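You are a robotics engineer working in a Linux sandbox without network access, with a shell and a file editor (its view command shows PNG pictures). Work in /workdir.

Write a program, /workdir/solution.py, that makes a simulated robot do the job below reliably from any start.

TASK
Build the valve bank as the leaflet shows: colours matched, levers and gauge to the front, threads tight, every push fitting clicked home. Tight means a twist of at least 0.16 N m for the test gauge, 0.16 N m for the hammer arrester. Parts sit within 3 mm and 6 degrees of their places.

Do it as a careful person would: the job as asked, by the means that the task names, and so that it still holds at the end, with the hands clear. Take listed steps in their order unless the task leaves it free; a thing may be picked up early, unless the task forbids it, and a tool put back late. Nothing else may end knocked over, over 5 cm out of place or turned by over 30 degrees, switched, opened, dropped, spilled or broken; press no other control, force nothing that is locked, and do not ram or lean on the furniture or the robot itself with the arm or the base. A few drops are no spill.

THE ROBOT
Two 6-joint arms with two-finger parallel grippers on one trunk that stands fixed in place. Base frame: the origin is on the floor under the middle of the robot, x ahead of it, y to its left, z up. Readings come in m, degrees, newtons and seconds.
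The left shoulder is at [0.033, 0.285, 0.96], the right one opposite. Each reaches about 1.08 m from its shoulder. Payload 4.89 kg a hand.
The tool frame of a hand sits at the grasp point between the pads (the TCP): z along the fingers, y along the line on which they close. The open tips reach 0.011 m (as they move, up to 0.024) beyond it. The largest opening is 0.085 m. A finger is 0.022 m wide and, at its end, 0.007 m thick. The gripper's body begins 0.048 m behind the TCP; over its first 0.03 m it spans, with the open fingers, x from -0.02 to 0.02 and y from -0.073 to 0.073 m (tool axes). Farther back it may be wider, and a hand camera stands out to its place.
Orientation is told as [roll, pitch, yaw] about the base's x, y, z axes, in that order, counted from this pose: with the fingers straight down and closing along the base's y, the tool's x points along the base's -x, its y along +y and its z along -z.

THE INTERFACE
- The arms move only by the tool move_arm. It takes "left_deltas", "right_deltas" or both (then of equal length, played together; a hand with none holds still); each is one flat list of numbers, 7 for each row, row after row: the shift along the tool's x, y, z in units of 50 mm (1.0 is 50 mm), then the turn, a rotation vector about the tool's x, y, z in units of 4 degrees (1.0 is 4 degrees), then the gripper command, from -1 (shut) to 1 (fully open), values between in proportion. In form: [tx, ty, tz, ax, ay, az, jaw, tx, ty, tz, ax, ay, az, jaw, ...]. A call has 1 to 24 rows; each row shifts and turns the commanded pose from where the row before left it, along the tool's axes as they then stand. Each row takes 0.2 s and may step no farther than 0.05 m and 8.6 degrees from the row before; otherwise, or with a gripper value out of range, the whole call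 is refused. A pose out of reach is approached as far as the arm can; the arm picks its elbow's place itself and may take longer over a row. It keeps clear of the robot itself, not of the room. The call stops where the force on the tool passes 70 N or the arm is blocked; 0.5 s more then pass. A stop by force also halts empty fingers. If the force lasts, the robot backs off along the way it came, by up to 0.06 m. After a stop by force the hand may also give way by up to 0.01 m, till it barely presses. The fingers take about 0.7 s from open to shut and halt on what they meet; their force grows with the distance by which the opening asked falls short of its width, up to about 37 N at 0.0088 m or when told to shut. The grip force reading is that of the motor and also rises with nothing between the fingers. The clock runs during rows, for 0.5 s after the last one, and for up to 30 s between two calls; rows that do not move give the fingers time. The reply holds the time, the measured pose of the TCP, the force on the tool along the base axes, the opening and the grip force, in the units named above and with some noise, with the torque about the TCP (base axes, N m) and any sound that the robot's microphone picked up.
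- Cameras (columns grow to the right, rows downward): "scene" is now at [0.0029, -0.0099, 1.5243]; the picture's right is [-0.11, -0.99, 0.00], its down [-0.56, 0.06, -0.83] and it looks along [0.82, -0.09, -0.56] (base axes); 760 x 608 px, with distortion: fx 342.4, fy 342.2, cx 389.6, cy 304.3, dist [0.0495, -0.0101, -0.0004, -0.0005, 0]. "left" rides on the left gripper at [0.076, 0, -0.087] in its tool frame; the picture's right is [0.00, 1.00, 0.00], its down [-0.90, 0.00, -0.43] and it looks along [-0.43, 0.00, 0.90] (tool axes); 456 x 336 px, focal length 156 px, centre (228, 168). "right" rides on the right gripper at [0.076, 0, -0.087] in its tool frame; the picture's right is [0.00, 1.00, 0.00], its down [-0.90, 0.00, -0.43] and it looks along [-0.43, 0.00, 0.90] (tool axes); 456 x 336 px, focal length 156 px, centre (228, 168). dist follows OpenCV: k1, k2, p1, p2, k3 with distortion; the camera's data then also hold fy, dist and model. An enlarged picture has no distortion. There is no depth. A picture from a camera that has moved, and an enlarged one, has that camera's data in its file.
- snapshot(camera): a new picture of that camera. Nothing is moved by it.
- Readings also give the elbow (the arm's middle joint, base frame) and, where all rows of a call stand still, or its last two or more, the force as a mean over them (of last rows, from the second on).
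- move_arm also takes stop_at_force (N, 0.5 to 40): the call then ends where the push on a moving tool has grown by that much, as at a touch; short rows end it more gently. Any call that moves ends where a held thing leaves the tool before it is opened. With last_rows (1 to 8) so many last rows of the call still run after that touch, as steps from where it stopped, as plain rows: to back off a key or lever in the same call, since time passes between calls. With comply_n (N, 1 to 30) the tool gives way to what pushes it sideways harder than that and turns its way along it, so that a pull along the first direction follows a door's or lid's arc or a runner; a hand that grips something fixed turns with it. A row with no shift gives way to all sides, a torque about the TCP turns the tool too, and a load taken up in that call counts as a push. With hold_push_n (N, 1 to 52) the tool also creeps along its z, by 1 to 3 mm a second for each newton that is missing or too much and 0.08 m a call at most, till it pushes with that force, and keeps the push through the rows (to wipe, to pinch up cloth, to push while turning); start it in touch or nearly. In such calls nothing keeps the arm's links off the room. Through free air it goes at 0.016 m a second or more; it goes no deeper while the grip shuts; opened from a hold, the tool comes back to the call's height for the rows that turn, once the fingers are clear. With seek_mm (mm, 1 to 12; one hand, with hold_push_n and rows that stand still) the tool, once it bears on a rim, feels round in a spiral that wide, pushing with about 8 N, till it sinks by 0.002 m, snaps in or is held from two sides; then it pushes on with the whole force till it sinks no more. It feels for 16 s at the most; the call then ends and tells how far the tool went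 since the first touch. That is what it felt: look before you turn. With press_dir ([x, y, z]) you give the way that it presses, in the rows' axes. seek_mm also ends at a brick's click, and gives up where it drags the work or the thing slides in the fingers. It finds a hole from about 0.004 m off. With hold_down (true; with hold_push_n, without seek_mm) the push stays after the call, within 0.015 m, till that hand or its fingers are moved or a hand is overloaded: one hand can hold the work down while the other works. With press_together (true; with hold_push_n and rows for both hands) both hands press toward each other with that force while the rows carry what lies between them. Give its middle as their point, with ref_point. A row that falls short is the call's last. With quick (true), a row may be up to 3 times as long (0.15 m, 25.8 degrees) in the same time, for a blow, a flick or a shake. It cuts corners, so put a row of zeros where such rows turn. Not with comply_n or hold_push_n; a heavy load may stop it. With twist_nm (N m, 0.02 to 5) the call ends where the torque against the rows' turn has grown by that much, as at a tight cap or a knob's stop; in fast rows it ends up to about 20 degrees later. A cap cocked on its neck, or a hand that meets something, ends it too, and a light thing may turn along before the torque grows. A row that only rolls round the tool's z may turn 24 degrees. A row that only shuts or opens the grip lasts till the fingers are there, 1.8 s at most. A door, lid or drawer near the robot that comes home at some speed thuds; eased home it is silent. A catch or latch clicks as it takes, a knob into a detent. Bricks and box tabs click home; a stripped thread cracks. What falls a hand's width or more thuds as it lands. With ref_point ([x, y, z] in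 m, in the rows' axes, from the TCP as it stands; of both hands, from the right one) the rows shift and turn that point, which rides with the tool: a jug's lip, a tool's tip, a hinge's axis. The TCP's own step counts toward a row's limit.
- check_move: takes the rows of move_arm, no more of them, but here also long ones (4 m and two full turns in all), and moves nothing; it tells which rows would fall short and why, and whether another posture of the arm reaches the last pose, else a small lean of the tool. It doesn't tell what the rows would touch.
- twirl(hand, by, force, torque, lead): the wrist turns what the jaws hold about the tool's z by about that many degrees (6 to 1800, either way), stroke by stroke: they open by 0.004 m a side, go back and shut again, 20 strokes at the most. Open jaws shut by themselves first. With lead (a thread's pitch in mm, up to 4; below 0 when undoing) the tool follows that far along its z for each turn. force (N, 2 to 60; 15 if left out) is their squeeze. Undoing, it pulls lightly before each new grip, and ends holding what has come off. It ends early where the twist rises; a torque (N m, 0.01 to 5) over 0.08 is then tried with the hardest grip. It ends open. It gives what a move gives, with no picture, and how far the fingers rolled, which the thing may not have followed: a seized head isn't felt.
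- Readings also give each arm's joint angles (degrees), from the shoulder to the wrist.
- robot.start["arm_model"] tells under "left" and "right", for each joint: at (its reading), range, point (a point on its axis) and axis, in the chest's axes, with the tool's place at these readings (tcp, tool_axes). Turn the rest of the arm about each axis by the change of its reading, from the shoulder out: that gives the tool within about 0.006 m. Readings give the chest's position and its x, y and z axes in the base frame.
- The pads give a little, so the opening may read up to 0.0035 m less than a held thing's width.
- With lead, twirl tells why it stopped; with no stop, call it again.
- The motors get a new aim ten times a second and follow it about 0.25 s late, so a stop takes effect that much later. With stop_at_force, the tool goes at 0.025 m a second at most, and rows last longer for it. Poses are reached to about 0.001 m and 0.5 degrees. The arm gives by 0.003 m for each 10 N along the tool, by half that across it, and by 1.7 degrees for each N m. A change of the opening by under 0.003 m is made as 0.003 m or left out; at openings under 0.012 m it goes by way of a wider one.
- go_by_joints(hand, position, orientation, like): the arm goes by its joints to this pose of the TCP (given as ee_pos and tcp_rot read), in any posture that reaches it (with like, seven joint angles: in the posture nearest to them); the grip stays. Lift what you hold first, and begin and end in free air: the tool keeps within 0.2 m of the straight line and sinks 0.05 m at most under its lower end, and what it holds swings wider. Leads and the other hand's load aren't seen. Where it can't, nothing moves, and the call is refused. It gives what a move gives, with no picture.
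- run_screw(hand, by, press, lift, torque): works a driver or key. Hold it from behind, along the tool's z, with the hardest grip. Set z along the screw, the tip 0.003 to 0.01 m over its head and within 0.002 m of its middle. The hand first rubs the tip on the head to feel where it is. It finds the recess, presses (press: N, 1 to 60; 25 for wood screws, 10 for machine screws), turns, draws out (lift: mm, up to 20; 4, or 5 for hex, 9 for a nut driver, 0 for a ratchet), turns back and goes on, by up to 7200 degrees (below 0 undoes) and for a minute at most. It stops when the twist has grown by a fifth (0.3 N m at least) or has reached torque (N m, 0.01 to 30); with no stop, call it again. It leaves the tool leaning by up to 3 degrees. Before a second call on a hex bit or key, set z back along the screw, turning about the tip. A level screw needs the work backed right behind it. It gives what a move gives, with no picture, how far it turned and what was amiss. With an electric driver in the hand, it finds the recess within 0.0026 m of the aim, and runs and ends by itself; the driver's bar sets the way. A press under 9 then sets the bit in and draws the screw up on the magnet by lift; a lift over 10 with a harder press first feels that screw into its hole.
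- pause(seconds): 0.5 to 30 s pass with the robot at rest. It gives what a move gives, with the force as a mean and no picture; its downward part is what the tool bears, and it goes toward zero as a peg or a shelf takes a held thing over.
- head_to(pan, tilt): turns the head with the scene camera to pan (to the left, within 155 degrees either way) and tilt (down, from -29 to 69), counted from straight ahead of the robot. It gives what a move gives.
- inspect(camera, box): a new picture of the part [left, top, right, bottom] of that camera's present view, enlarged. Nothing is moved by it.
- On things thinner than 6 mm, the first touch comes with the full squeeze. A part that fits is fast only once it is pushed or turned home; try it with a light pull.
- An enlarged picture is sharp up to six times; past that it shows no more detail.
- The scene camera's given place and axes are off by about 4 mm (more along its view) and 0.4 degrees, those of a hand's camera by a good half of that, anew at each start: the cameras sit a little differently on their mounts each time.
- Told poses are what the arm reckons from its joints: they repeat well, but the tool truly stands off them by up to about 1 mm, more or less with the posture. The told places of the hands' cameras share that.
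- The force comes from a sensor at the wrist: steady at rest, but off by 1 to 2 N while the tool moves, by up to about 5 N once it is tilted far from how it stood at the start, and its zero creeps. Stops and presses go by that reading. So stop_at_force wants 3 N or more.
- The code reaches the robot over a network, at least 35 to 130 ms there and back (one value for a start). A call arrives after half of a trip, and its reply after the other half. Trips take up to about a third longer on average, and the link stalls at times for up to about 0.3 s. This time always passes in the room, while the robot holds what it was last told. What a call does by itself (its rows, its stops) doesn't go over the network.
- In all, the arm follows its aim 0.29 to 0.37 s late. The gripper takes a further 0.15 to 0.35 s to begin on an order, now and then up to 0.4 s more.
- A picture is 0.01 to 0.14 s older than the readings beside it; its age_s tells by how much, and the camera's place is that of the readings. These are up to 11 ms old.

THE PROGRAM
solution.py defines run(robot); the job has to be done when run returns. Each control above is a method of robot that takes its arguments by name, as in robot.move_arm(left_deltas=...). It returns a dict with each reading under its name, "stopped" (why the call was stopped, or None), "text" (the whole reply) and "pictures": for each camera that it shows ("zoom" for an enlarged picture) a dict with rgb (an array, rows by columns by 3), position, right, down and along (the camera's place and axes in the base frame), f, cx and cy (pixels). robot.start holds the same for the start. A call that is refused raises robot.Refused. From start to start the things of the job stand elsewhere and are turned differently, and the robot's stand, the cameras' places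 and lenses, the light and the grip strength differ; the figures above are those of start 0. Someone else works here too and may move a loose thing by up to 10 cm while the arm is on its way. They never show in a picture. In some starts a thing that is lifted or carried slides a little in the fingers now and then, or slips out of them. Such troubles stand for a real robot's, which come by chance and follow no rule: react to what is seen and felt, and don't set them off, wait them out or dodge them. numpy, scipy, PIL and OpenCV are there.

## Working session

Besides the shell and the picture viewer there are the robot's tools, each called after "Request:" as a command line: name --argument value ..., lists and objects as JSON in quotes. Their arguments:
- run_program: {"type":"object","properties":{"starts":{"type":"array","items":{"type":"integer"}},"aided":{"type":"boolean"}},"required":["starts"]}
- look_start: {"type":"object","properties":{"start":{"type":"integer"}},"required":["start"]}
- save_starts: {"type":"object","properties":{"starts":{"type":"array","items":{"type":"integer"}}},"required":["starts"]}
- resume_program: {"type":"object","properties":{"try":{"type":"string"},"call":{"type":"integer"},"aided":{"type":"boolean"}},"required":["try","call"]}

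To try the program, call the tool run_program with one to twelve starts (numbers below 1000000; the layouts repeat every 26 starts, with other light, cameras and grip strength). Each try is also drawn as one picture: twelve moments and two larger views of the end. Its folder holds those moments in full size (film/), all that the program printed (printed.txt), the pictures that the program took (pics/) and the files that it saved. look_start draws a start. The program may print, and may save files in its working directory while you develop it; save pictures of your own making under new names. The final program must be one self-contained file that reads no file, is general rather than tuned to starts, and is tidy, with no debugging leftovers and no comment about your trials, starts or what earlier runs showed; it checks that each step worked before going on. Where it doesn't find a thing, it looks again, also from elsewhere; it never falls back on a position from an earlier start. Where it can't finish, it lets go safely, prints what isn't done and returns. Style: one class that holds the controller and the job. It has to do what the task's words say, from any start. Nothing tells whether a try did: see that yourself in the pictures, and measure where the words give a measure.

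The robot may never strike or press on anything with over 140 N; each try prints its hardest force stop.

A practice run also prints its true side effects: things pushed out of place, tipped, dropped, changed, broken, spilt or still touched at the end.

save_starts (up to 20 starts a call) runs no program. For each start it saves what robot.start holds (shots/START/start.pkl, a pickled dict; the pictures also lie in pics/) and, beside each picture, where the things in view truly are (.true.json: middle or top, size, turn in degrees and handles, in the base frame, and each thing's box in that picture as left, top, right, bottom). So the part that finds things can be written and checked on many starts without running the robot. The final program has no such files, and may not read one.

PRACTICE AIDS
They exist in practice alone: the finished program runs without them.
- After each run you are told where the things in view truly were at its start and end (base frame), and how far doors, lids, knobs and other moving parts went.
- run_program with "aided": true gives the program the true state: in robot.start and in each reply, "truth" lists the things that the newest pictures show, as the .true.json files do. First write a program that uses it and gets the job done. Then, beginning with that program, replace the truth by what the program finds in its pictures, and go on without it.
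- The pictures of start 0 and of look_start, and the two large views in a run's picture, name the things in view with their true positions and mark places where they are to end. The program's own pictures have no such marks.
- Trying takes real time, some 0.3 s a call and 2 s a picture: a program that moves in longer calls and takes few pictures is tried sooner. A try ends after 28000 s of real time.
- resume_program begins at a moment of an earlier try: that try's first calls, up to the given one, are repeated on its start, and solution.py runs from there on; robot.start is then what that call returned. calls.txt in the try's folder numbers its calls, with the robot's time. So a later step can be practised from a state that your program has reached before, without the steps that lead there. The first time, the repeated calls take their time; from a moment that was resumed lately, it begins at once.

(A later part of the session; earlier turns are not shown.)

```bash
cd /workdir/dev; cat p4_parts.py p5_find.py
```

```text
# ---------------------------------------------------------------- the things of the job
# A part's frame lies at its lower end as it is built in: z up along its axis, x to the back.

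TABLE = 0.740
COLOURS = ("red", "blue", "green", "yellow")
STUBS = dict(zip(COLOURS, (90, 30, -30, -90)))
PORTS = {"gauge": 162, "arrester": -162}


def kind_of(name):
    return name.split()[-1]


def has_front(name):
    return kind_of(name) in ("valve", "gauge")


def unspun(name, pose, reference):
    """A part's pose. A round part, whose turn about its axis can't be seen, keeps that of the reference."""
    return pose if has_front(name) else aimed(pose[:3, 3], pose[:3, 2], reference[:3, 0])


def end_for_end(body):
    return shift(z=2 * body.middle[2]) @ turn(Y, 180)


def manifold_shape():
    along = shift(z=28 * MM) @ turn(X, -90)
    solids = [block("steel", (-54.6, 34.6), (-209.8, 209.8), (0, 3.6)),
              solid("copper", -181, 181, 13.4, at=along, rims=(False, False))]
    for colour, y in STUBS.items():
        at = shift(y=y * MM)
        solids += [solid("copper", 38, 50, 10.2, at=at, rims=(False, False)), mouth(72, 5.7, at=at),
                   solid("copper", 50, 72, 7.45, at=at, rims=(False, True)),
                   block(colour, (-49.7, -28.3), (-25.7, 25.7), (3.6, 3.8), at)]
    for y in PORTS.values():
        side, at = np.sign(y), shift(y=y * MM)
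        solids += [solid("brass", 36, 58, 11.05, at=at, rims=(False, True)), mouth(58, 7.45, at=at),
                   block("black", (-19.4, 19.4), (-7.4, 7.4), (3.6, 28.8), shift(y=side * 125 * MM)),
                   solid("brass", *sorted((side * 180.8, side * 199.6)), 15.3, sides=6, at=along @ turn(Z, 30))]
    return shape(*solids)


def valve_shape(colour):
    return shape(*lathe("grey", [(0, 12.6), (17.7, 12.6), (22, 13.6), (34.1, 13.6), (38.4, 12.6), (56.1, 12.6)]),
                 mouth(56.1, 9.5), mouth(0, 9.5, False),
                 solid("grey", 12, 17.7, 6, at=shift(z=28 * MM) @ turn(Y, -90), rims=(False, False)),
                 block(colour, (-23.7, -17.7), (-4.6, 4.6), (14.6, 49.5)))


def gauge_shape():
    at = shift(z=46 * MM) @ turn(Y, 90)
    return shape(solid("brass", 0, 11.8, 5.95), solid("brass", 11.8, 22, 9.85, sides=6, at=turn(Z, 30)),
                 solid("black", -9.9, 9.9, 25, sides=40, at=at),
                 solid("dial", -10.2, -9.5, 22, sides=40, at=at, rims=(True, False)))


def arrester_shape():
    return shape(solid("brass", 0, 12.3, 5.95), solid("brass", 12.3, 21.9, 9.55, sides=12),
                 *lathe("copper", [(21.9, 7.7), (27.8, 13.3), (85.1, 13.3), (91.3, 10.7), (94, 4)]))


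MANIFOLD = manifold_shape()
RACK = shape(block("wood", (-145, 145), (-90, 90), (0, 14)),
             *(solid("wood", 14, 28, 7, at=shift(x * MM, -50 * MM), rims=(False, True)) for x in (-105, -35, 35, 105)))
HOLDER = shape(block("wood", (-30, 30), (-85, 85), (0, 12)),
               *(solid("wood", 12, 24, 12, at=shift(y=y * MM), rims=(False, True)) for y in (-45, 45)))
LEAFLET = shape(block("paper", (0, 2), (-212, 212), (0, 302), turn(Y, 30)), block("foot", (2, 190), (-212, 212), (0, 1)))
WALL = shape(block("wall", (-1000, 700), (-900, -770), (0, 900)))
BODIES = {"gauge": gauge_shape(), "arrester": arrester_shape(),
          "cover": shape(solid("black", 0, 13.6, 12.55), mouth(13.6, 9.5), mouth(0, 9.5, False)),
          "stop": shape(*lathe("white", [(0, 12.65), (22.8, 12.65), (26.8, 9.05)]), mouth(0, 8.5, False)),
          **{f"{colour} valve": valve_shape(colour) for colour in COLOURS},
          **{f"{colour} tube": shape(solid(colour, 0, 74.6, 8), mouth(74.6, 5.8), mouth(0, 5.8, False))
             for colour in COLOURS}}


def leaflet_steps(site):
    """The steps of the job for a manifold at this pose, each a list of seats. A seat's travel is the
    way from where its part begins to go on till it is home; a cover is the one part that doesn't click."""
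    def seat(name, y, home, entry, joint="push"):
        return Record(name=name, body=BODIES[name], pose=site @ shift(0, y * MM, home * MM),
                      travel=(entry - home) * MM, joint=joint, clicks=name != "cover", state="empty", failed_grasps=[])

    return [[seat(name, y, 47.8, 58, "screw")] for name, y in PORTS.items()] + [
        [seat(f"{colour} valve", y, 54, 72) for colour, y in STUBS.items()],
        [seat(f"{colour} tube", y, 92, 110) for colour, y in STUBS.items()],
        [seat("cover", y, 110, 166.6) for y in STUBS.values()],
        [seat("stop", y, 149.5, 166.6) for y in STUBS.values()]]


# ---------------------------------------------------------------- finding things by their paint

ANY = (-999, 999)
PAINTS = {  # brightness, saturation and hue against the table's grey, and what the paint counts for
    "red": (ANY, (0.55, 9), (-25, 20), 3), "blue": (ANY, (0.2, 9), (195, 255), 3),
    "green": (ANY, (0.3, 9), (62, 140), 3), "yellow": (ANY, (0.85, 9), (43, 62), 3),
    "copper": (ANY, (0.35, 1.1), (15, 34), 1), "brass": (ANY, (0.62, 1.35), (34, 53), 3),
    "wood": (ANY, (0.25, 0.68), (30, 47), 1), "black": ((-9, -0.2), (-9, 0.22), ANY, 1),
    "white": ((0.08, 9), (-9, 0.2), ANY, 1), "dial": ((0.08, 9), (-9, 0.22), ANY, 1.5),
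    "table": ((-0.15, 0.12), (-9, 0.15), ANY, 0), "grey": ((-0.6, 9), (-9, 0.27), ANY, 0.7)}


def paint_map(view, paint):
    """For each pixel how well it suits a paint, from -1 to 1."""
    if not view.paints:
        tone = view.tone - view.camera.grey
        reddish, yellowish = tone @ np.float32([1, -0.5, -0.5]), tone @ np.float32([0, 0.866, -0.866])
        view.colour = tone.max(2), np.hypot(reddish, yellowish), (np.degrees(np.arctan2(yellowish, reddish)) + 60) % 360 - 60
    if paint not in view.paints:
        fits = [np.minimum(value - low, high - value) / soft
                for value, (low, high), soft in zip(view.colour, PAINTS[paint], (0.3, 0.1, 3))]
        view.paints[paint] = np.clip(np.min(fits, axis=0), -0.7, 1) * (view.blind == 0)
    return view.paints[paint]


def globe(count):
    """Directions spread evenly over the sphere."""
    z = 1 - (2 * np.arange(count) + 1) / count
    turns = np.arange(count) * np.pi * (3 - np.sqrt(5))
    return np.column_stack([np.sqrt(1 - z * z) * np.cos(turns), np.sqrt(1 - z * z) * np.sin(turns), z])


VIEWPOINTS = globe(160)


def skin_of(body):
    """Spots on a shape's surface with their paints, and how much each counts as seen from each viewpoint."""
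    if hasattr(body, "skin"):
        return body.skin
    chance, spots = np.random.default_rng(0), []
    for s in (s for s in body.solids if s.paint in PAINTS):
        n = len(s.corners) // 2
        low, high, flanks = s.corners[:n], s.corners[n:], s.normals[:n]
        low_next, high_next = np.roll(low, -1, 0), np.roll(high, -1, 0)
        faces = np.concatenate([np.stack(np.broadcast_arrays(*corners), 1) for corners in (
            (low, low_next, high), (low_next, high_next, high),
            (low, low_next, low.mean(0)), (high, high_next, high.mean(0)))])
        areas = np.linalg.norm(np.cross(faces[:, 1] - faces[:, 0], faces[:, 2] - faces[:, 0]), axis=1) / 2
        count = int(areas.sum() * PAINTS[s.paint][3] / (np.linalg.norm(body.half) / 9) ** 2) + 12
        face = np.searchsorted(np.cumsum(areas), (np.arange(count) + 0.5) / count * areas.sum())
        normals = np.vstack([flanks, flanks, np.repeat(s.normals[n:], n, 0)])[face]
        points = (chance.dirichlet((1, 1, 1), count)[..., None] * faces[face]).sum(1)
        spots += [(p, normal, areas.sum() * PAINTS[s.paint][3] / count, s.paint) for p, normal in zip(points, normals)]
    points, normals, worth, paints = map(np.array, zip(*spots))
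    counts = np.array([np.maximum(normals @ way, 0) * worth * ~hides(body, points + normals * 0.1 * MM, way)
                       for way in VIEWPOINTS])
    used = counts.any(0)
    paints, layer = np.unique(paints[used], return_inverse=True)
    body.skin = Record(points=points[used], paints=paints, layer=layer, counts=counts[:, used] / counts.sum(1).mean())
    return body.skin


def unexplained(view, paints, known):
    """The maps of some paints. Bare ground speaks against a paint; another thing, which may hide it, hardly does."""
    taken, boards = np.zeros_like(view.blind), np.zeros_like(view.blind)
    for thing in known:
        for s in thing.body.solids:
            if s.paint != "steel":
                shade(boards if s.paint == "wood" else taken, view, [s], thing.pose)
    bare = np.where(boards, paint_map(view, "wood"), paint_map(view, "table")) > 0
    maps = np.array([paint_map(view, paint) for paint in paints], np.float32)
    maps = np.where(bare, np.minimum(maps, 0), np.maximum(maps, -0.25))
    maps[:, taken > 0] = -0.05
    maps[:, [0, -1]] = maps[:, :, [0, -1]] = 0
    return maps


def paint_scores(body, poses, views, maps, worth=1):
    """How well the views' colours suit a shape in each of many poses."""
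    skin, scores = skin_of(body), 0
    for view, layers in zip(views, maps):
        local = inverse(eye_of(view)) @ poses
        ways = -np.einsum("nij,ni->nj", local[:, :3, :3], local[:, :3, 3]) - body.middle
        points = (local[:, :3, :3] @ skin.points.T + local[:, :3, 3:]).astype(np.float32)
        scale = view.f / np.maximum(points[:, 2], 0.01)
        u, v = (np.clip(points[:, i] * scale + view.centre[i] + 0.5, 0, view.size[i] - 1).astype(int) for i in (0, 1))
        scores = scores + (layers[skin.layer, v, u] * worth * skin.counts[(ways @ VIEWPOINTS.T).argmax(1)]).sum(1)
    return scores / len(views)


def resting_poses(name):
    """The ways in which a thing can rest on level ground, the usual one first, each with its headings."""
    kind, round_about = kind_of(name), range(0, 360, 15)
    upright, upside_down = np.eye(4), turn(Y, 180)
    if kind == "manifold":
        return [(upright, range(-32, 33, 4))]
    if kind == "valve":
        return [(pose, round_about) for pose in (upright, upside_down, *(turn(Y, 90) @ turn(Z, r) for r in (111, -111)))]
    if kind == "gauge":
        return [(turn(Y, tilt) @ turn(Z, roll), round_about) for tilt, roll in ((90, 180), (90, 0), (66, 90), (66, -90), (0, 0))]
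    standing, lying = [(upright, [0])] + [(upside_down, [0])] * (kind == "stop"), [(turn(Y, 90), round_about)]
    return lying + standing if kind == "arrester" else standing + lying


def ground(points, known):
    """The height of what lies under some points: the table, or a board or plate on it."""
    heights = np.full(len(points), TABLE)
    for thing in known:
        board = thing.body.solids[0]
        if board.paint in ("wood", "steel"):
            low, high = board.corners.min(0), board.corners.max(0)
            local = carry(inverse(thing.pose), points)[:, :2]
            heights[((local > low[:2]) & (local < high[:2])).all(1)] = TABLE + high[2]
    return heights


def grounded(body, poses, known, leeway):
    """Poses shifted up or down to rest on the ground, or to within a leeway of that."""
    lowest = (poses[:, 2, :3] @ body.corners.T).min(1) + poses[:, 2, 3]
    under = ground(poses[:, :3, :3] @ body.middle + poses[:, :3, 3], known)
    poses[:, 2, 3] += np.clip(lowest, np.maximum(under - leeway, TABLE), under + leeway) - lowest
    return poses


def level_mask(view, corners):
    """The pixels that show a convex patch of the table."""
    mask = np.zeros_like(view.blind)
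    shade(mask, view, [Record(corners=corners)], np.eye(4), 0)
    return mask


def paint_patches(name, body, view, layers, allowed):
    """The pixels at the largest patches of each paint of a thing, each with the middle of that paint on the thing."""
    skin = skin_of(body)
    scale = view.f / np.linalg.norm(on_level(view, view.size / 2, TABLE) - eye_of(view)[:3, 3])
    for i, paint in enumerate(skin.paints):
        if paint == "grey":
            layer = np.minimum(layers[i], paint_map(view, "white"))
        elif name == "manifold" and paint not in COLOURS:
            continue
        else:
            layer = layers[i]
        points = skin.points[skin.layer == i]
        blur = 0.4 * np.linalg.norm(points.std(0)) * scale
        shrink = max(1, int(blur / 3))
        patch = cv2.resize(np.maximum(layer, 0) ** 2 * allowed, None, fx=1 / shrink, fy=1 / shrink, interpolation=cv2.INTER_AREA)
        patch = cv2.GaussianBlur(patch, (0, 0), blur / shrink) - 0.7 * cv2.GaussianBlur(patch, (0, 0), 3 * blur / shrink)
        for _ in range(4):
            _, strength, _, peak = cv2.minMaxLoc(patch)
            if strength < 0.015:
                break
            cv2.circle(patch, peak, int(3 * blur / shrink), 0, -1)
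            yield (np.array(peak) + 0.5) * shrink, points.mean(0)


def laid_at(body, rest, headings, pixel, mark, view, known):
    """Resting poses, one for each heading, that put a mark on the shape at a pixel."""
    mark = carry(rest, mark)
    lift = mark[2] - carry(rest, body.corners)[:, 2].min()
    spot = on_level(view, pixel, ground(on_level(view, pixel, [TABLE + 0.01 + lift]), known)[0] + lift)
    return grounded(body, np.array([frame(spot) @ turn(Z, h) @ frame(-mark) @ rest for h in headings]), known, 0)


def improved(body, poses, rate, known, free):
    """Random search round each pose for a better paint score; free poses may tilt and leave the ground."""
    chance, tries = np.random.default_rng(0), 40
    spread = np.array([7 * MM, 7 * MM, 5 * MM * free, 0.22 * free, 0.22 * free, 0.2]) * min(1, 0.05 / body.half.max()) ** np.repeat([-0.5, 0.7], 3)
    for share in (1, 1, 0.8, 0.6, 0.5, 0.4, 0.3, 0.2, 0.15):
        steps = chance.normal(size=(len(poses), tries, 6)) * spread * share
        steps[:, 0] = 0
        steps, trials = steps.reshape(-1, 6), np.repeat(poses, tries, 0)
        middles = trials[:, :3, :3] @ body.middle + trials[:, :3, 3]
        trials[:, :3, :3] = Rotation.from_rotvec(steps[:, 3:]).as_matrix() @ trials[:, :3, :3]
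        trials[:, :3, 3] = middles + steps[:, :3] - trials[:, :3, :3] @ body.middle
        scores = rate(grounded(body, trials, known, 0.02 * free)).reshape(-1, tries)
        poses = trials[np.arange(len(poses)) * tries + scores.argmax(1)]
    return poses[np.argsort(-scores.max(1))]


def alike(body, first, second, within=4 * MM):
    """Whether two poses put a shape's paints in about the same places."""
    skin = skin_of(body)
    marks = [skin.points[skin.layer == i].mean(0) for i in range(len(skin.paints))] + [body.half * Z * 2, np.zeros(3)]
    return np.linalg.norm(carry(first, marks) - carry(second, marks), axis=1).max() < within


def likeliest_turns(body, pose, rate):
    """A part as it is and end for end, each at the turn about its axis that has the best paint score."""
    turns = np.array([turn(Z, degrees) for degrees in range(0, 360, 4)])
    return [(start @ turns)[rate(start @ turns).argmax()] for start in (pose, pose @ end_for_end(body))]


def refit(name, pose, views, play, blockers=()):
    """Fit a part that is about where it is thought to be, though its front may face another way."""
    body, reaches = BODIES[name], (2, 1.3, 1, 0.8, 0.7)
    if not has_front(name):
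        return fit(body, pose, views, play, reaches, blockers)
    maps = [unexplained(view, skin_of(body).paints, []) for view in views]
    rate = functools.partial(paint_scores, body, views=views, maps=maps)
    fits = [fit(body, start, views, play, reaches, blockers) for start in [pose] + likeliest_turns(body, pose, rate)]
    merits = [confirmed + 0.5 * rate(fitted[None])[0] for fitted, confirmed in fits]
    return fits[np.argmax(np.add(merits, (0.03, 0, -0.03)))]


def search(name, body, views, known, area, hints=()):
    """The pose of a thing over a patch of the table that the views bear out best, with a measure of trust."""
    skin = skin_of(body)
    maps = [unexplained(view, skin.paints, known) for view in views]
    rate = functools.partial(paint_scores, body, views=views, maps=maps)
    patches = list(paint_patches(name, body, views[-1], maps[-1], level_mask(views[-1], area)))
    free, candidates = len(views) > 1, list(hints)
    for rest, headings in resting_poses(name) if patches else ():
        guesses = [laid_at(body, rest, headings, *patch, views[-1], known) for patch in patches]
        guesses = np.vstack([poses[np.argsort(-rate(poses))[:3]] for poses in guesses])
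        poses = improved(body, guesses[np.argsort(-rate(guesses))[:6]], rate, known, free)
        candidates += [pose for i, pose in enumerate(poses) if not any(alike(body, pose, p) for p in poses[:i])][:4]
    usual = resting_poses(name)[0][0][2, :3]
    border = cv2.convexHull(np.float32(area[:, :2]))

    def judged(pose, reaches=(3, 2, 1.3, 0.8)):
        near = [t for t in known if gap(t.body, t.pose, body, pose, 0.08) < 0.08]
        play = [5, 5, 5, 10, 10, 10] if free else [5, 5, 0.1, 0.1, 0.1, 8]
        pose, confirmed = fit(body, pose, views, play, reaches, near)
        overlap = -min([gap(t.body, t.pose, body, pose, 0) for t in near if t.name not in ("rack", "holder")], default=0)
        trust = confirmed + 0.5 * min(rate(pose[None])[0], 1) - 60 * max(0, overlap - 2 * MM)
        if angle(pose[2, :3], usual) < 25:
            trust *= 1.04 if free else 1.2
        if kind_of(name) == "valve":
            trust -= np.clip(0.4 - 5 * rate(pose[None], worth=skin.paints[skin.layer] != "grey")[0], 0, 0.5)
        if cv2.pointPolygonTest(border, tuple(carry(pose, body.middle)[:2]), True) < -0.012:
            trust = 0
        return Record(name=name, body=body, pose=pose, trust=trust, confirmed=confirmed)

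    results = [judged(pose) for pose in candidates] + [judged(pose, (9, 7, 5, 3, 2, 1.3, 0.8)) for pose in candidates]
    best = max(results, key=lambda result: result.trust, default=None)
    if best and name in BODIES:
        others = [best.pose, *likeliest_turns(body, best.pose, rate)]
        best = max([best] + [judged(pose) for pose in others], key=lambda result: result.trust)
    return best


def find_parts(names, views, known, area, hints=(), least=0.5):
    """Parts over a patch of the table, the surest first, so that each bit of a view speaks for one part only."""
    names, found, best = list(names), [], {}
    while names:
        for name in sorted(set(names) - set(best)):
            best[name] = search(name, BODIES[name], views, known + found, area, [t.pose for t in hints if t.name == name])
        part = max(filter(None, best.values()), key=lambda t: t.trust, default=None)
        if part is None or part.trust < least:
            break
        found.append(part)
        names.remove(part.name)
        best = {name: t for name, t in best.items()
                if name != part.name and not (t and np.linalg.norm(middle_of(t) - middle_of(part)) < 0.1)}
    return found


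def find_fixture(name, body, view, known, area):
    """A board as the rectangle that covers most wood, or the leaflet as the long bright edge at its foot."""
    cell, reach = 2 * MM, np.array([350, 260])
    allowed = level_mask(view, area)
    if name == "leaflet":
        worth, height, size = np.clip((view.tone - view.camera.grey).min(2), 0, 0.6), TABLE, (212, 5)
    else:
        worth = np.float32(unexplained(view, ["wood"], known)[0] > 0)
        height, size = TABLE + body.solids[0].middle[2], (body.half[1::-1] * 2 / cell).astype(int)
    corners = np.float32([[0, 0], [1, 0], [0, 1], [1, 1]] * reach * 2)
    most, pose = 0, None
    for yaw in range(-50, 51, 2):
        def spots(cells):
            return carry(shift(*area.mean(0)[:2], height) @ turn(Z, yaw), (cells - reach) @ [Y, X] * cell)
        warp = cv2.getPerspectiveTransform(np.float32(project(view, spots(corners))), corners)
        level, within = (cv2.warpPerspective(m, warp, tuple(2 * reach)) for m in (worth, allowed))
        score = cv2.blur(level, tuple(size))
        if name == "leaflet":
            score = np.roll(score, -3, 0) - np.roll(score, 3, 0)
        _, strength, _, peak = cv2.minMaxLoc(score * within)
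        if strength > most:
            most, pose = strength, shift(*spots(np.array(peak))[:2], TABLE) @ turn(Z, yaw)
    if most < 0.2:
        return None
    fits = [fit(body, shift(x * MM, y * MM) @ pose, [view], [6, 6, 0.1, 0.1, 0.1, 2], (5, 4, 3, 2, 1.5))
            for x, y in itertools.product((-5, 0, 5), repeat=2)]
    pose, confirmed = max(fits, key=lambda f: f[1])
    return Record(name=name, body=body, pose=pose, trust=most, confirmed=confirmed)
```

```bash
cd /workdir/dev; cat p6_plan.py
```

```text
# ---------------------------------------------------------------- room for the arms

CRUISE = 0.1  # the least height over the table at which a hand travels
STANDOFF = 0.045  # how far back a hand waits before it goes in to grasp
HOVER = 0.03  # how far over its seat a part is looked at


def room(hand, pose, opening, things, held=None, enough=0.012):
    """The gaps that a hand, its arm and what it holds leave to the table and to each of some things."""
    bodies = [(gripper(round(opening / MM)), pose)] + ([(held.body, pose @ inverse(held.grasp.pose))] if held else [])
    middles, radii = arm_spheres(hand, pose)
    gaps = [min((middles[:, 2] - radii).min(), *(carry(p, body.corners)[:, 2].min() for body, p in bodies)) - TABLE]
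    for thing in things:
        if thing.name in HANDS:
            others, sizes = arm_spheres(thing.name, thing.pose)
            least = (np.linalg.norm(middles[:, None] - others, axis=2) - radii[:, None] - sizes).min() - 0.02
        elif (middles[:, 2] - radii).min() < thing.pose[2, 3] + 2 * thing.body.half.max() + enough:
            least = (clearance(thing.body, carry(inverse(thing.pose), middles)) - radii).min()
        else:
            least = enough
        gaps.append(min(least, *(gap(body, p, thing.body, thing.pose, enough) for body, p in bodies)))
    return np.minimum(gaps, enough)


def crowding(gaps):
    """What it costs to work with these gaps."""
    return np.inf if gaps.min() < 0.8 * MM else 3 * (np.maximum(0, 1 - gaps / (8 * MM)) ** 2).sum()


def strain(hand, *poses):
    """What it costs to reach all these poses, which is more near the arm's limits."""
    slack = np.min([posture(hand, pose).slack for pose in poses], axis=0)
    return np.where(slack < 5, np.inf, 2 * np.maximum(0, 1 - slack / 30) ** 2)[()]


def way_to(hand, start, goal, opening, things, held=None):
    """The lowest clear way from one tool pose to another, as a list of poses that rests at its corners, or None."""
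    gaps = functools.partial(room, hand, opening=opening, things=things, held=held, enough=0.02)
    needed = np.minimum(gaps(start), gaps(goal)) - 1.5 * MM

    def raised(pose, rise, inward):
        lowest = pose[2, 3] - room(hand, pose, opening, [], held, np.inf)[0]
        up = max(0, max(lowest + CRUISE, min(start[2, 3], goal[2, 3])) + rise - pose[2, 3])
        return frame(up * (Z + inward * unit((shoulder(hand) - pose[:3, 3]) * [1, 1, 0]))) @ pose

    leaving, arriving = ([pose @ shift(z=-back) for back in (0, 0.08)] for pose in (start, goal))
    for rise, first, last, inward in itertools.product((0, 0.03, 0.06, 0.1, 0.14, 0.19, 0.25, 0.32), leaving, arriving, (0, 0.5, 1.2)):
        stations = [start, first, raised(first, rise, inward), raised(last, rise, inward), last, goal]
        legs = [route(hand, a, b) for a, b in zip(stations, stations[1:]) if not np.allclose(a, b)]
        path = [pose for leg in legs for pose in leg + leg[-1:]] + [goal]
        if posture(hand, np.array(path)).slack.min() > min(2, posture(hand, start).slack - 2):
            halves = [frame((a[:3, 3] + b[:3, 3]) / 2, b[:3, :3]) for a, b in zip([start] + path, path)]
            if all((gaps(pose) >= needed).all() for pose in path + halves):
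                return path
    return None


def lookouts(hand, mount, spot, things):
    """Two tool poses from which a hand's camera sees a spot well, one from each side, or fewer."""
    away, poses = unit((spot - shoulder(hand)) * [1, 1, 0]), []
    marks = spot + 0.012 * np.vstack([np.eye(3), -np.eye(3)[:2]])
    for side in (-1, 1):
        options = []
        for tilt, distance, roll in itertools.product((0, 15, 30, 45), (0.11, 0.14, 0.18, 0.22), (60, 100, 25, 140)):
            z = away * np.sin(np.radians(tilt)) - Z * np.cos(np.radians(tilt))
            options.append((tilt / 30 + distance * 12 + abs(roll - 70) / 50, rolled(hand, spot - distance * z, z, side * roll)))
        least, best = np.inf, None
        for cost, pose in sorted(options, key=lambda option: option[0]):
            cost += strain(hand, pose)
            if cost < least and room(hand, pose, FULL_OPENING, things, enough=0.02).min() >= 0.02:
                eye = (pose @ mount)[:3, 3]
                hidden = [hides(t.body, carry(inverse(t.pose), marks), carry(inverse(t.pose), eye)) for t in things]
                cost += 4 * np.any(hidden, axis=0).mean()
                if cost < least:
                    least, best = cost, pose
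        poses += [best] * (best is not None)
    return poses


# ---------------------------------------------------------------- grasps, and chains of them from table to seat

def family(width, cost, heights, azimuths, tilts, depths=(0.016,), before=(np.eye(4),), aside=0):
    """Grasps as grasp_at gives them, with heights in mm, moved aside along the closing line and then by each of before."""
    return [Record(pose=at @ grasp_at(height * MM, azimuth, tilt, depth) @ shift(y=aside * np.sign(180 - azimuth)),
                   width=width * MM, cost=cost + 120 * (depth - depths[0]))
            for at, height, azimuth, tilt, depth in itertools.product(before, heights, azimuths, tilts, depths)]


def low_grasps(width, floor):
    """Grasps from above on a low round part, with the lowest corner of the pads at a height (mm) near its axis."""
    grasps = []
    for tilt in spread(0, 8, 16, 24, 32, 40, 48, 56):
        slant = np.sin(np.radians(abs(tilt)))
        inset = min(11, 2.2 / max(slant, 0.01))
        pose = grasp_at((floor + inset * slant) * MM, 0, tilt, tip_reach(width * MM)) @ shift(x=np.sign(tilt) * (inset - 11) * MM)
        grasps.append(Record(pose=pose, width=width * MM, cost=0))
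    return grasps


def spread(*angles):
    return sorted({sign * a for a in angles for sign in (-1, 1)})


@functools.lru_cache(maxsize=None)
def grasps_of(kind):
    """The ways to hold a kind of part. For a round part only those at azimuth 0 are listed."""
    top, side, bottom = spread(0, 8, 16, 24, 32, 42), spread(60, 75, 90, 105, 120), spread(150, 180)
    if kind == "gauge":
        rim = [shift(z=0.046) @ turn(X, a) for a in range(0, 360, 15)]
        grasps = (family(20, 0, [46], (90, 270), range(-135, 136, 15), (0.022, 0.03, 0.036))
                  + family(50, 0, [0], (0, 180), (45, 60, 75, 90, 105, 120, 135), (0.017, 0.020), rim))
    elif kind == "valve":
        along, across = [a + b for a in (0, 180) for b in (-18, 0, 18)], [a + b for a in (90, 270) for b in (-20, 0, 20)]
        ends = [shift(z=0.028) @ turn(Z, a) @ turn(X, 90) for a in range(0, 360, 15)]
        grasps = (family(25.2, 0, [46], along, top) + family(27, 0.3, (12, 28), along, side + bottom)
                  + family(37.5, 0.8, [28], across, side, (0.013, 0.015), aside=5 * MM)
                  + family(37.5, 1.5, [42], across, top, aside=5 * MM)
                  + family(25.2, 1, [2], range(0, 360, 15), spread(90, 115), (0.016, 0.019))
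                  + family(56.1, 2.5, [0], [0], spread(90), (0.013,), ends))
    elif kind == "arrester":
        grasps = (family(26.6, 0, [74], [0], top) + family(26.6, 0, (42, 52, 62), [0], side, (0.016, 0.020))
                  + family(26.6, 0.5, (33, 72, 80), [0], side, (0.016, 0.020)))
    elif kind == "tube":
        grasps = family(16, 0, [58], [0], top) + family(16, 0.3, (15, 37), [0], side, (0.019,))
    elif kind == "stop":
        grasps = low_grasps(25.3, 6) + family(25.3, 1, [10], [0], side + bottom, (0.018,))
    else:
        grasps = low_grasps(25.1, 2.5) + family(25.1, 1, [11], [0], side, (0.018,))
    body = BODIES.get(kind) or BODIES[f"red {kind}"]
    return [g for g in grasps if all(gap(gripper(round(g.width / MM) + 4), g.pose @ shift(z=-back), body, np.eye(4), 0) == 0
                                     for back in (0, 0.012, 0.024))]


@functools.lru_cache(maxsize=None)
def symmetries(kind, step):
    """The turns that leave a kind of part as it is."""
    turns = [np.eye(4)] if has_front(kind) else [turn(Z, a) for a in range(0, 360, step)]
    if kind in ("tube", "cover"):
        turns += [end_for_end(BODIES.get(kind) or BODIES["red tube"]) @ t for t in turns]
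    return np.array(turns)


def cheapest(options, extra, count):
    """The few options with the least cost, after adding an extra that is slow to work out."""
    chosen = []
    for option in sorted(options, key=lambda o: o.cost):
        if option.cost >= (chosen[-1].cost if len(chosen) == count else np.inf):
            break
        option.cost += extra(option)
        if option.cost < np.inf:
            chosen = sorted(chosen + [option], key=lambda o: o.cost)[:count]
    return chosen


def wound(seat, tool, degrees):
    """A tool pose turned clockwise about a seat's axis."""
    return seat.pose @ turn(Z, -degrees) @ inverse(seat.pose) @ tool


def stances(hand, grasp, thing, purpose):
    """The ways in which an arm can reach a grasp on a part, either where it lies or in its seat."""
    twins = symmetries(kind_of(thing.name), 15)
    tools = thing.pose @ twins @ grasp.pose
    lean = np.degrees(np.arccos(np.clip(-tools[:, 2, 2], -1, 1)))
    usable = lean <= {"pick": 62, "push": 45, "screw": 20}[purpose]
    if not usable.any():
        return []
    twins, tools, lean = twins[usable], tools[usable], lean[usable]
    if purpose == "pick":
        reached = [tools @ shift(z=-STANDOFF), shift(z=STANDOFF) @ tools]
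    else:
        reached = [shift(z=thing.travel + HOVER) @ tools]
        reached += [wound(thing, tools, degrees) for degrees in range(10, 191, 10) if purpose == "screw"]
    costs = lean / 2 if purpose == "screw" else (lean / 35) ** 2
    costs = costs + strain(hand, tools, *reached) + abs(posture(hand, tools).roll) / 400
    return [Record(hand=hand, grasp=grasp, twin=twin, tool=tool, cost=cost, back=-tool[:3, 2] if purpose == "pick" else Z)
            for twin, tool, cost in zip(twins, tools, costs) if cost < np.inf]


def picks_of(part):
    return [s for hand in HANDS for grasp in grasps_of(kind_of(part.name)) for s in stances(hand, grasp, part, "pick")]


def tightness(stance, things):
    """What the things round a stance add to its cost. Chooses how far the fingers open there."""
    least, width = np.inf, stance.grasp.width
    shut = crowding(room(stance.hand, stance.tool, width, things))
    for extra in (0.018, 0.012, 0.007) if shut < np.inf else ():
        gaps = np.min([room(stance.hand, frame(stance.back * way) @ stance.tool, width + extra, things)
                       for way in (0, 0.02, STANDOFF)], axis=0)
        cost = (shut + crowding(gaps)) / 2 + 60 * (0.018 - extra)
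        if cost < least:
            least, stance.opening = cost, width + extra
        if crowding(gaps) < shut + 0.3:
            break
    return least


def easiest(options, things):
    """The stance that costs least among the things round it, or None."""
    return next(iter(cheapest(options, lambda stance: tightness(stance, things), 1)), None)


def set_downs(hand, part, site, things):
    """The stances in which a held part comes to rest on the freest spots in front of the manifold."""
    spots = carry(site, [(x, y, 0) for x in (-0.14, -0.12) for y in np.arange(-0.45, 0.45, 0.03)])
    free = np.min([clearance(t.body, carry(inverse(t.pose), spots + 0.01 * Z)) for t in things], axis=0)
    costs = 60 * np.maximum(0, 0.07 - free) + 4 * abs(spots[:, 1] - 0.08 * SIDE[hand])
    rests, options = resting_poses(part.name), []
    if part.name in PORTS:  # these can't stand on their stems; if need be they are let go nearly flat
        rests = [(turn(Y, tilt) @ turn(Z, roll), range(0, 360, 15)) for tilt in (90, 58) for roll in range(0, 360, 180)]
    for spot, (rank, (rest, headings)) in itertools.product(np.argsort(costs)[:3], enumerate(rests)):
        poses = np.array([frame(spots[spot]) @ turn(Z, h) @ frame(-carry(rest, part.body.middle)) @ rest for h in headings])
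        for pose in grounded(part.body, poses, [], 0):
            for stance in stances(hand, part.grasp, placed(part.name, part.body, pose), "pick"):
                stance.cost += costs[spot] + 3 * rank + 2 * pose[0, 2]
                stance.tool = shift(z=MM) @ stance.tool
                options.append(stance)
    return options


def meeting(kind, giver, given, taken, site, things):
    """Where and how the other hand best takes a part over, or None. Given and taken are the two grasps."""
    pairs = []
    for twin in symmetries(kind, 45):
        relative = inverse(given.pose) @ twin @ taken.pose
        apart = angle(relative[:3, 2], Z)
        if apart > 55:
            pairs.append(Record(twin=twin, relative=relative, cost=(max(0, apart - 90) / 60) ** 2))

    def squeeze(pair):
        giving, taking = (gripper(round(g.width / MM) + 14) for g in (given, taken))
        return crowding(np.array([min(gap(giving, np.eye(4), taking, pair.relative @ shift(z=back), 0.008)
                                      for back in (0, -0.02, -0.045))]))

    places = [(shift(site[0] + ahead, 0, TABLE + height) @ turn(Y, -pitch) @ turn(Z, swivel), 6 * (height - 0.13) - 4 * (ahead + 0.1))
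              for pitch, swivel, ahead, height in itertools.product((0, 25, 50, 75), spread(0, 25, 50), (-0.1, -0.14), (0.13, 0.19, 0.26))] if pairs else []

    def reach(pair):
        inner = aimed(carry(inverse(given.pose), [0, 0, 0.03]), Z + pair.relative[:3, 2] + 0.01 * X, Z - pair.relative[:3, 2])
        tools = np.array([p for p, _ in places]) @ aimed(np.zeros(3), -Z, -SIDE[giver] * Y) @ inverse(inner)
        takers = tools @ pair.relative
        costs = (strain(giver, tools, tools @ shift(z=-0.06)) + strain(other(giver), takers, takers @ shift(z=-0.07))
                 + [cost for _, cost in places])
        options = [Record(tool=tool, taker=taker, cost=cost) for tool, taker, cost in zip(tools, takers, costs)]

        def cramped(option):
            giving = placed(giver, gripper(round(given.width / MM)), option.tool)
            clear = [room(giver, option.tool, given.width, things, enough=0.025).min() >= 0.025,
                     room(other(giver), option.taker, taken.width, things, enough=0.025).min() >= 0.025,
                     room(other(giver), option.taker, taken.width, [giving]).min() > 0]
            return 0 if all(clear) else np.inf

        pair.place = next(iter(cheapest(options, cramped, 1)), None)
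        return pair.place.cost if pair.place else np.inf

    return next(iter(cheapest(cheapest(pairs, squeeze, 3), reach, 1)), None)


def plan_chain(starts, seat, site, things):
    """The cheapest chain of grasps that brings a part to its seat, handing it over where need be, or None.
    A start is a stance to pick it up by, or just the hand and grasp that hold it. Each later link has
    its hand and grasp, the meeting at which it begins and the link before it; the last has its stance."""
    kind, toll = kind_of(seat.name), 9
    relays = [g for g in grasps_of(kind) if abs(g.pose[2, 2]) < 0.55 and g.cost < 0.4 and g.width < 0.03][::3]
    queue, order, settled, endings, givers = [], itertools.count(), set(), {}, [0] * 4

    def still_to_pay(hand, grasp):
        if (hand, id(grasp)) not in endings:
            endings[hand, id(grasp)] = stances(hand, grasp, seat, seat.joint)
        return min([s.cost for s in endings[hand, id(grasp)]], default=toll)

    def price(grasp):
        failures = sum(f.width == grasp.width and not differ(f.pose, grasp.pose, 0.01, 25) for f in seat.failed_grasps)
        return grasp.cost + 4 * max(0, failures - 1)

    def queue_up(step, link, ahead):
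        if link.cost + ahead < np.inf:
            heapq.heappush(queue, (link.cost + ahead, next(order), step, link))

    for start in starts:
        link = Record(hand=start.hand, grasp=start.grasp, cost=start.cost + price(start.grasp), before=None, pick=start)
        queue_up("pick" if hasattr(start, "tool") else "hold", link, still_to_pay(link.hand, link.grasp))
    while queue:
        _, _, step, link = heapq.heappop(queue)
        key = link.hand, id(link.grasp)
        if step == "done":
            return link
        if step == "seat":
            link.cost += tightness(link.stance, things)
            queue_up("done", link, 0)
        elif key in settled:
            continue
        elif step == "hold":
            settled.add(key)
            for stance in endings[key]:
                queue_up("seat", Record(**{**vars(link), "cost": link.cost + stance.cost, "stance": stance}), 0)
            depth = len(links_of(link))
            if givers[depth] < (0, 24, 12, 0)[depth]:
                givers[depth] += 1
                queue_up("give", Record(hand=link.hand, grasp=None, cost=link.cost, giver=link), toll)
        elif step == "give":
            taker = other(link.hand)
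            for grasp in grasps_of(kind):
                if still_to_pay(taker, grasp) < toll or not link.giver.before and any(grasp is g for g in relays):
                    queue_up("meet", Record(hand=taker, grasp=grasp, cost=link.cost + toll + price(grasp), before=link.giver),
                             still_to_pay(taker, grasp))
        else:
            if step == "pick":
                link.cost += tightness(link.pick, things)
            else:
                link.meeting = meeting(kind, link.before.hand, link.before.grasp, link.grasp, site, things)
                link.cost += link.meeting.cost if link.meeting else np.inf
            queue_up("hold", link, still_to_pay(link.hand, link.grasp))
    return None


def links_of(link):
    return links_of(link.before) + [link] if link else []
```

```bash
cd /workdir/dev; cat p8_dev.py; cat ed.py lg.sh
```

```text
# ================================================================ DEV ONLY
import os, pickle, time, traceback
np.set_printoptions(precision=2, suppress=True, linewidth=200)
RESUME = None
ONLY = None
LOG = open("log.txt", "w")
B = None


def log(*a):
    print(f"[{B.robot.n:4d} {B.readings['clock']:6.1f}]", "  " * DEPTH[0], *a, file=LOG, flush=True)


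DEPTH = [0]
SAID = Counter()
_print = print


def print(*a, **k):
    if "file" not in k:
        SAID[a] += 1
        if SAID[a] > 2:
            return
    _print(*a, **k)


class Tap:
    def __init__(self, robot, n=0):
        self.r, self.n, self.start, self.Refused = robot, n, robot.start, robot.Refused

    def __getattr__(self, name):
        def f(**k):
            self.n += 1
            out = getattr(self.r, name)(**k)
            if out.get("stopped") or out.get("heard"):
                log("!!", str(out.get("stopped"))[:110], "| heard", out.get("heard"))
            return out
        return f


def brief(x):
    if isinstance(x, np.ndarray) and x.shape == (4, 4):
        return f"@{np.round(x[:3, 3] * 1000, 1).tolist()} z{np.round(x[:3, 2], 2).tolist()}"
    if isinstance(x, np.ndarray):
        return str(np.round(x, 3).tolist())
    if isinstance(x, Record):
        if hasattr(x, "name"):
            return x.name + (f"@{np.round(middle_of(x) * 1000).astype(int).tolist()}t{angle(x.pose[:3, 2], Z):.0f}" if hasattr(x, "pose") else "") + (f" tr{x.trust:.2f}" if hasattr(x, "trust") else "")
        if hasattr(x, "hand"):
            return f"<{x.hand} w{x.grasp.width * 1000:.0f} c{x.cost:.1f}" + (f" lean{angle(x.tool[:3, 2], -Z):.0f} roll{posture(x.hand, x.tool).roll:.0f} op{getattr(x, 'opening', 0) * 1000:.0f}" if hasattr(x, "tool") else "") + ">"
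        return "R"
    if isinstance(x, list):
        return "[" + ", ".join(map(brief, x)) + "]"
    return str(x)[:40]


def err(a, b):
    return f"d{(b[:3, 3] - a[:3, 3]) * 1000} r{a[:3, :3] @ rotation_between(a, b)}"


def traced(name):
    f = getattr(ValveBank, name)

    def g(self, *a, **k):
        log(name, *map(brief, a))
        DEPTH[0] += 1
        try:
            return f(self, *a, **k)
        except Trouble as t:
            if not hasattr(t, "told"):
                t.told = log("TROUBLE", t)
            raise
        finally:
            DEPTH[0] -= 1
    setattr(ValveBank, name, g)


for _n in ("examine find_missing pick hand_over put_aside move_aside fetch mount press check screw_in push_in").split():
    traced(_n)


def hook(name):
    def deco(g):
        if hasattr(ValveBank, name):
            f = getattr(ValveBank, name)
            setattr(ValveBank, name, lambda *a, **k: g(f, *a, **k))
        else:
            f = globals()[name]
            globals()[name] = lambda *a, **k: g(f, *a, **k)
    return deco


@hook("make_view")
def _(f, picture, camera):
    v = f(picture, camera)
    v.rgb, v.n = picture["rgb"], B.robot.n
    return v


def slim(v):
    return Record(**{k: x for k, x in vars(v).items() if k not in ("tone", "paints", "colour", "camera", "rgb", "blind")},
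                  png=cv2.imencode(".png", v.rgb)[1], blindpng=cv2.imencode(".png", v.blind)[1], mount=v.camera.mount, grey=v.camera.grey)


def dump(tag, views, things, **more):
    os.makedirs("dbg", exist_ok=True)
    ims = []
    for v in views:
        im = v.rgb.copy()
        im[v.blind > 0] = im[v.blind > 0] * 0.8 + [0, 0, 40]
        for t in things:
            pts = outline(t.body, carry(inverse(t.pose), eye_of(v)[:3, 3]), 2 * MM)[0]
            for u in project(v, carry(t.pose, pts)):
                if np.abs(u).max() < 5000:
                    cv2.circle(im, tuple(np.round(u * 16).astype(int)), 10, (0, 255, 255), -1, cv2.LINE_AA, 4)
        ims.append(im if len(views) == 1 else cv2.resize(im, (456, 336), interpolation=cv2.INTER_AREA))
    cv2.imwrite(f"dbg/{B.robot.n:04d}_{tag}.jpg", np.hstack(ims)[:, :, ::-1])
    pickle.dump(dict(views=[slim(v) for v in views], things=[(t.name, t.pose) for t in things], known=[(t.name, t.pose) for t in B.standing()], **more),
                open(f"dbg/{B.robot.n:04d}_{tag}.pkl", "wb"))


@hook("find_parts")
def _(f, names, views, known, area, hints=(), **k):
    t = time.process_time()
    out = f(names, views, known, area, hints, **k)
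    log(f"found ({time.process_time() - t:.0f}s of {len(names)})", brief(out))
    dump("find", views, out, names=names, area=area, hints=[(h.name, h.pose) for h in hints])
    return out


@hook("plan_chain")
def _(f, starts, seat, *a):
    t = time.process_time()
    out = f(starts, seat, *a)
    log(f"plan ({time.process_time() - t:.0f}s)", brief(links_of(out)))
    return out


LASTFIT = []


@hook("fit")
def _(f, body, pose, views, *a, **k):
    out = f(body, pose, views, *a, **k)
    LASTFIT.append((body, pose, views, out))
    del LASTFIT[:-100]
    return out


def tell_fit(tag, name, ref=None, count=1):
    body, pose, views, out = max(LASTFIT[-count:], key=lambda x: x[3][1])
    log(tag, f"{out[1]:.2f}", err(pose if ref is None else ref, out[0]))
    dump(tag, views, [placed(name, body, out[0])], start=pose)


@hook("look_at_held")
def _(f, self, hand, views, offset=np.eye(4)):
    name, grasp, tool = self.held[hand].name, self.held[hand].grasp.pose, offset @ self.pose(hand)
    LASTFIT.clear()
    try:
        return f(self, hand, views, offset)
    finally:
        if self.held[hand]:
            after = placed(name, BODIES[name], tool @ inverse(self.held[hand].grasp.pose))
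            log("held", f"{LASTFIT[0][3][1]:.2f} {max(x[3][1] for x in LASTFIT[:-1]):.2f} {LASTFIT[-1][3][1]:.2f}", "tool axes:", err(inverse(grasp), inverse(self.held[hand].grasp.pose)), "w", self.width(hand))
        else:
            after = placed(name, BODIES[name], tool @ inverse(grasp))
        dump("held", views, [after], tool=tool, grasp=grasp, width=self.width(hand))


@hook("register")
def _(f, view, things, blockers):
    out = f(view, things, blockers)
    log("register", out[:3, 3] * 1000)
    return out


@hook("take")
def _(f, self, hand, part, grasp, goal):
    if not any(self.held.values()):
        tell_fit("pre", part.name)
    f(self, hand, part, grasp, goal)
    log("took", err(goal, self.pose(hand)), "w", self.width(hand), "g", self.readings[f"{hand}_finger_force"], "F", self.force(hand))


@hook("set_fingers")
def _(f, self, hand, opening):
    f(self, hand, opening)
    if opening == 0 and not HOME[0]:
        log("shut", self.width(hand))


@hook("settle")
def _(f, self, hand, goal, reach=0.02):
    n = self.robot.n
    f(self, hand, goal, reach)
    if not HOME[0]:
        log("settled", self.robot.n - n, err(goal, self.pose(hand)))


HOME = [None]


@hook("push_in")
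def _(f, self, hand, home, rest, limit):
    HOME[0] = hand, home, rest
    log("push", err(home, self.pose(hand)), "F", self.force(hand) - rest)
    try:
        f(self, hand, home, rest, limit)
    finally:
        HOME[0] = None


@hook("screw_in")
def _(f, self, hand, seat, home):
    HOME[0] = hand, home, 0
    log("screw", err(home, self.pose(hand)))
    try:
        f(self, hand, seat, home)
    finally:
        HOME[0] = None


@hook("play")
def _(f, self, paths, **k):
    out = f(self, paths, **k)
    if HOME[0]:
        hand, home, rest = HOME[0]
        log(" ", err(home, self.pose(hand)), "F", self.force(hand) - rest, "M", self.readings[f"{hand}_moment"], "w", self.width(hand))
    return out


@hook("check")
def _(f, self, seat):
    SEAT[0] = seat
    try:
        return f(self, seat)
    finally:
        tell_check()


SEAT = [None]


def tell_check():
    if SEAT[0] is not None and LASTFIT:
        seat, SEAT[0] = SEAT[0], None
        n = sum(x[0] is seat.body and x[2] is LASTFIT[-1][2] for x in LASTFIT)
        if n:
            tell_fit("check", seat.name, seat.pose, n)


@hook("press")
def _(f, self, seat):
    tell_check()
    return f(self, seat)


KEEP = "attempt aim rests vain_searches opening held cameras site steps fixtures loose last_seen shifted".split()


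@hook("advance")
def _(f, self, seat):
    os.makedirs("st", exist_ok=True)
    state = {k: getattr(self, k) for k in KEEP if hasattr(self, k)}
    state["cameras"] = {n: Record(**{**vars(c), "wide": {**c.wide, "rgb": np.zeros(c.wide["rgb"].shape[:2] + (0,))}}) for n, c in self.cameras.items()}
    state["readings"] = {k: v for k, v in self.readings.items() if k != "pictures"}

    class P(pickle.Pickler):
        def persistent_id(self, o):
            return NAMES.get(id(o))
    P(open(f"st/{self.robot.n:04d}.pkl", "wb")).dump(state)
    if ONLY and kind_of(seat.name) == ONLY:
        raise KeyboardInterrupt
    return f(self, seat)


SHAPES = {**BODIES, "manifold": MANIFOLD, "rack": RACK, "holder": HOLDER, "leaflet": LEAFLET, "wall": WALL}
NAMES = {id(b): n for n, b in SHAPES.items()}


def load_state(path):
    class U(pickle.Unpickler):
        def persistent_load(self, n):
            return SHAPES[n]
    return U(open(path, "rb")).load()


def run(robot):
    global B
    t0 = time.time()
    try:
        if RESUME:
            B = ValveBank.__new__(ValveBank)
            B.__dict__.update(load_state(RESUME))
            B.robot, B.snapped = Tap(robot, int(RESUME[-8:-4])), False
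            B.readings = {**B.readings, **robot.start}
            if "EXPERIMENT" in globals():
                return EXPERIMENT(B)
            for step in B.steps:
                B.complete(step)
            B.withdraw()
        else:
            B = ValveBank(Tap(robot))
            B.build()
    except (Trouble, Defeat) as t:
        print("GAVE UP", t)
    except KeyboardInterrupt:
        pass
    except Exception:
        print(traceback.format_exc()[-1500:])
    print(f"calls {B.robot.n} clock {B.readings['clock']} real {time.time() - t0:.0f}")
def sub(path, old, new, count=1):
    s=open(path).read()
    assert s.count(old)>=1, (path, old)
    assert count!=1 or s.count(old)==1, (path, old, s.count(old))
    open(path,'w').write(s.replace(old,new))
def span(path, start, end, new):
    s=open(path).read(); assert s.count(start)==1,(start,s.count(start)); a=s.index(start); b=s.index(end,a)
    open(path,'w').write(s[:a]+new+s[b:])
#!/bin/bash
# compact log: lg.sh RUNDIR
grep -v "^\[[ 0-9.]*\]  *d\[" /workdir/runs/$1/log.txt | grep -v "register\|settled\|!! stopped in row [0-9]* ([a-z]* hand): the \(force on the tool changed\|torque\)\|push_in\|screw_in\| shut \|  check [a-z]\| examine " | cut -c1-${2:-150}
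```

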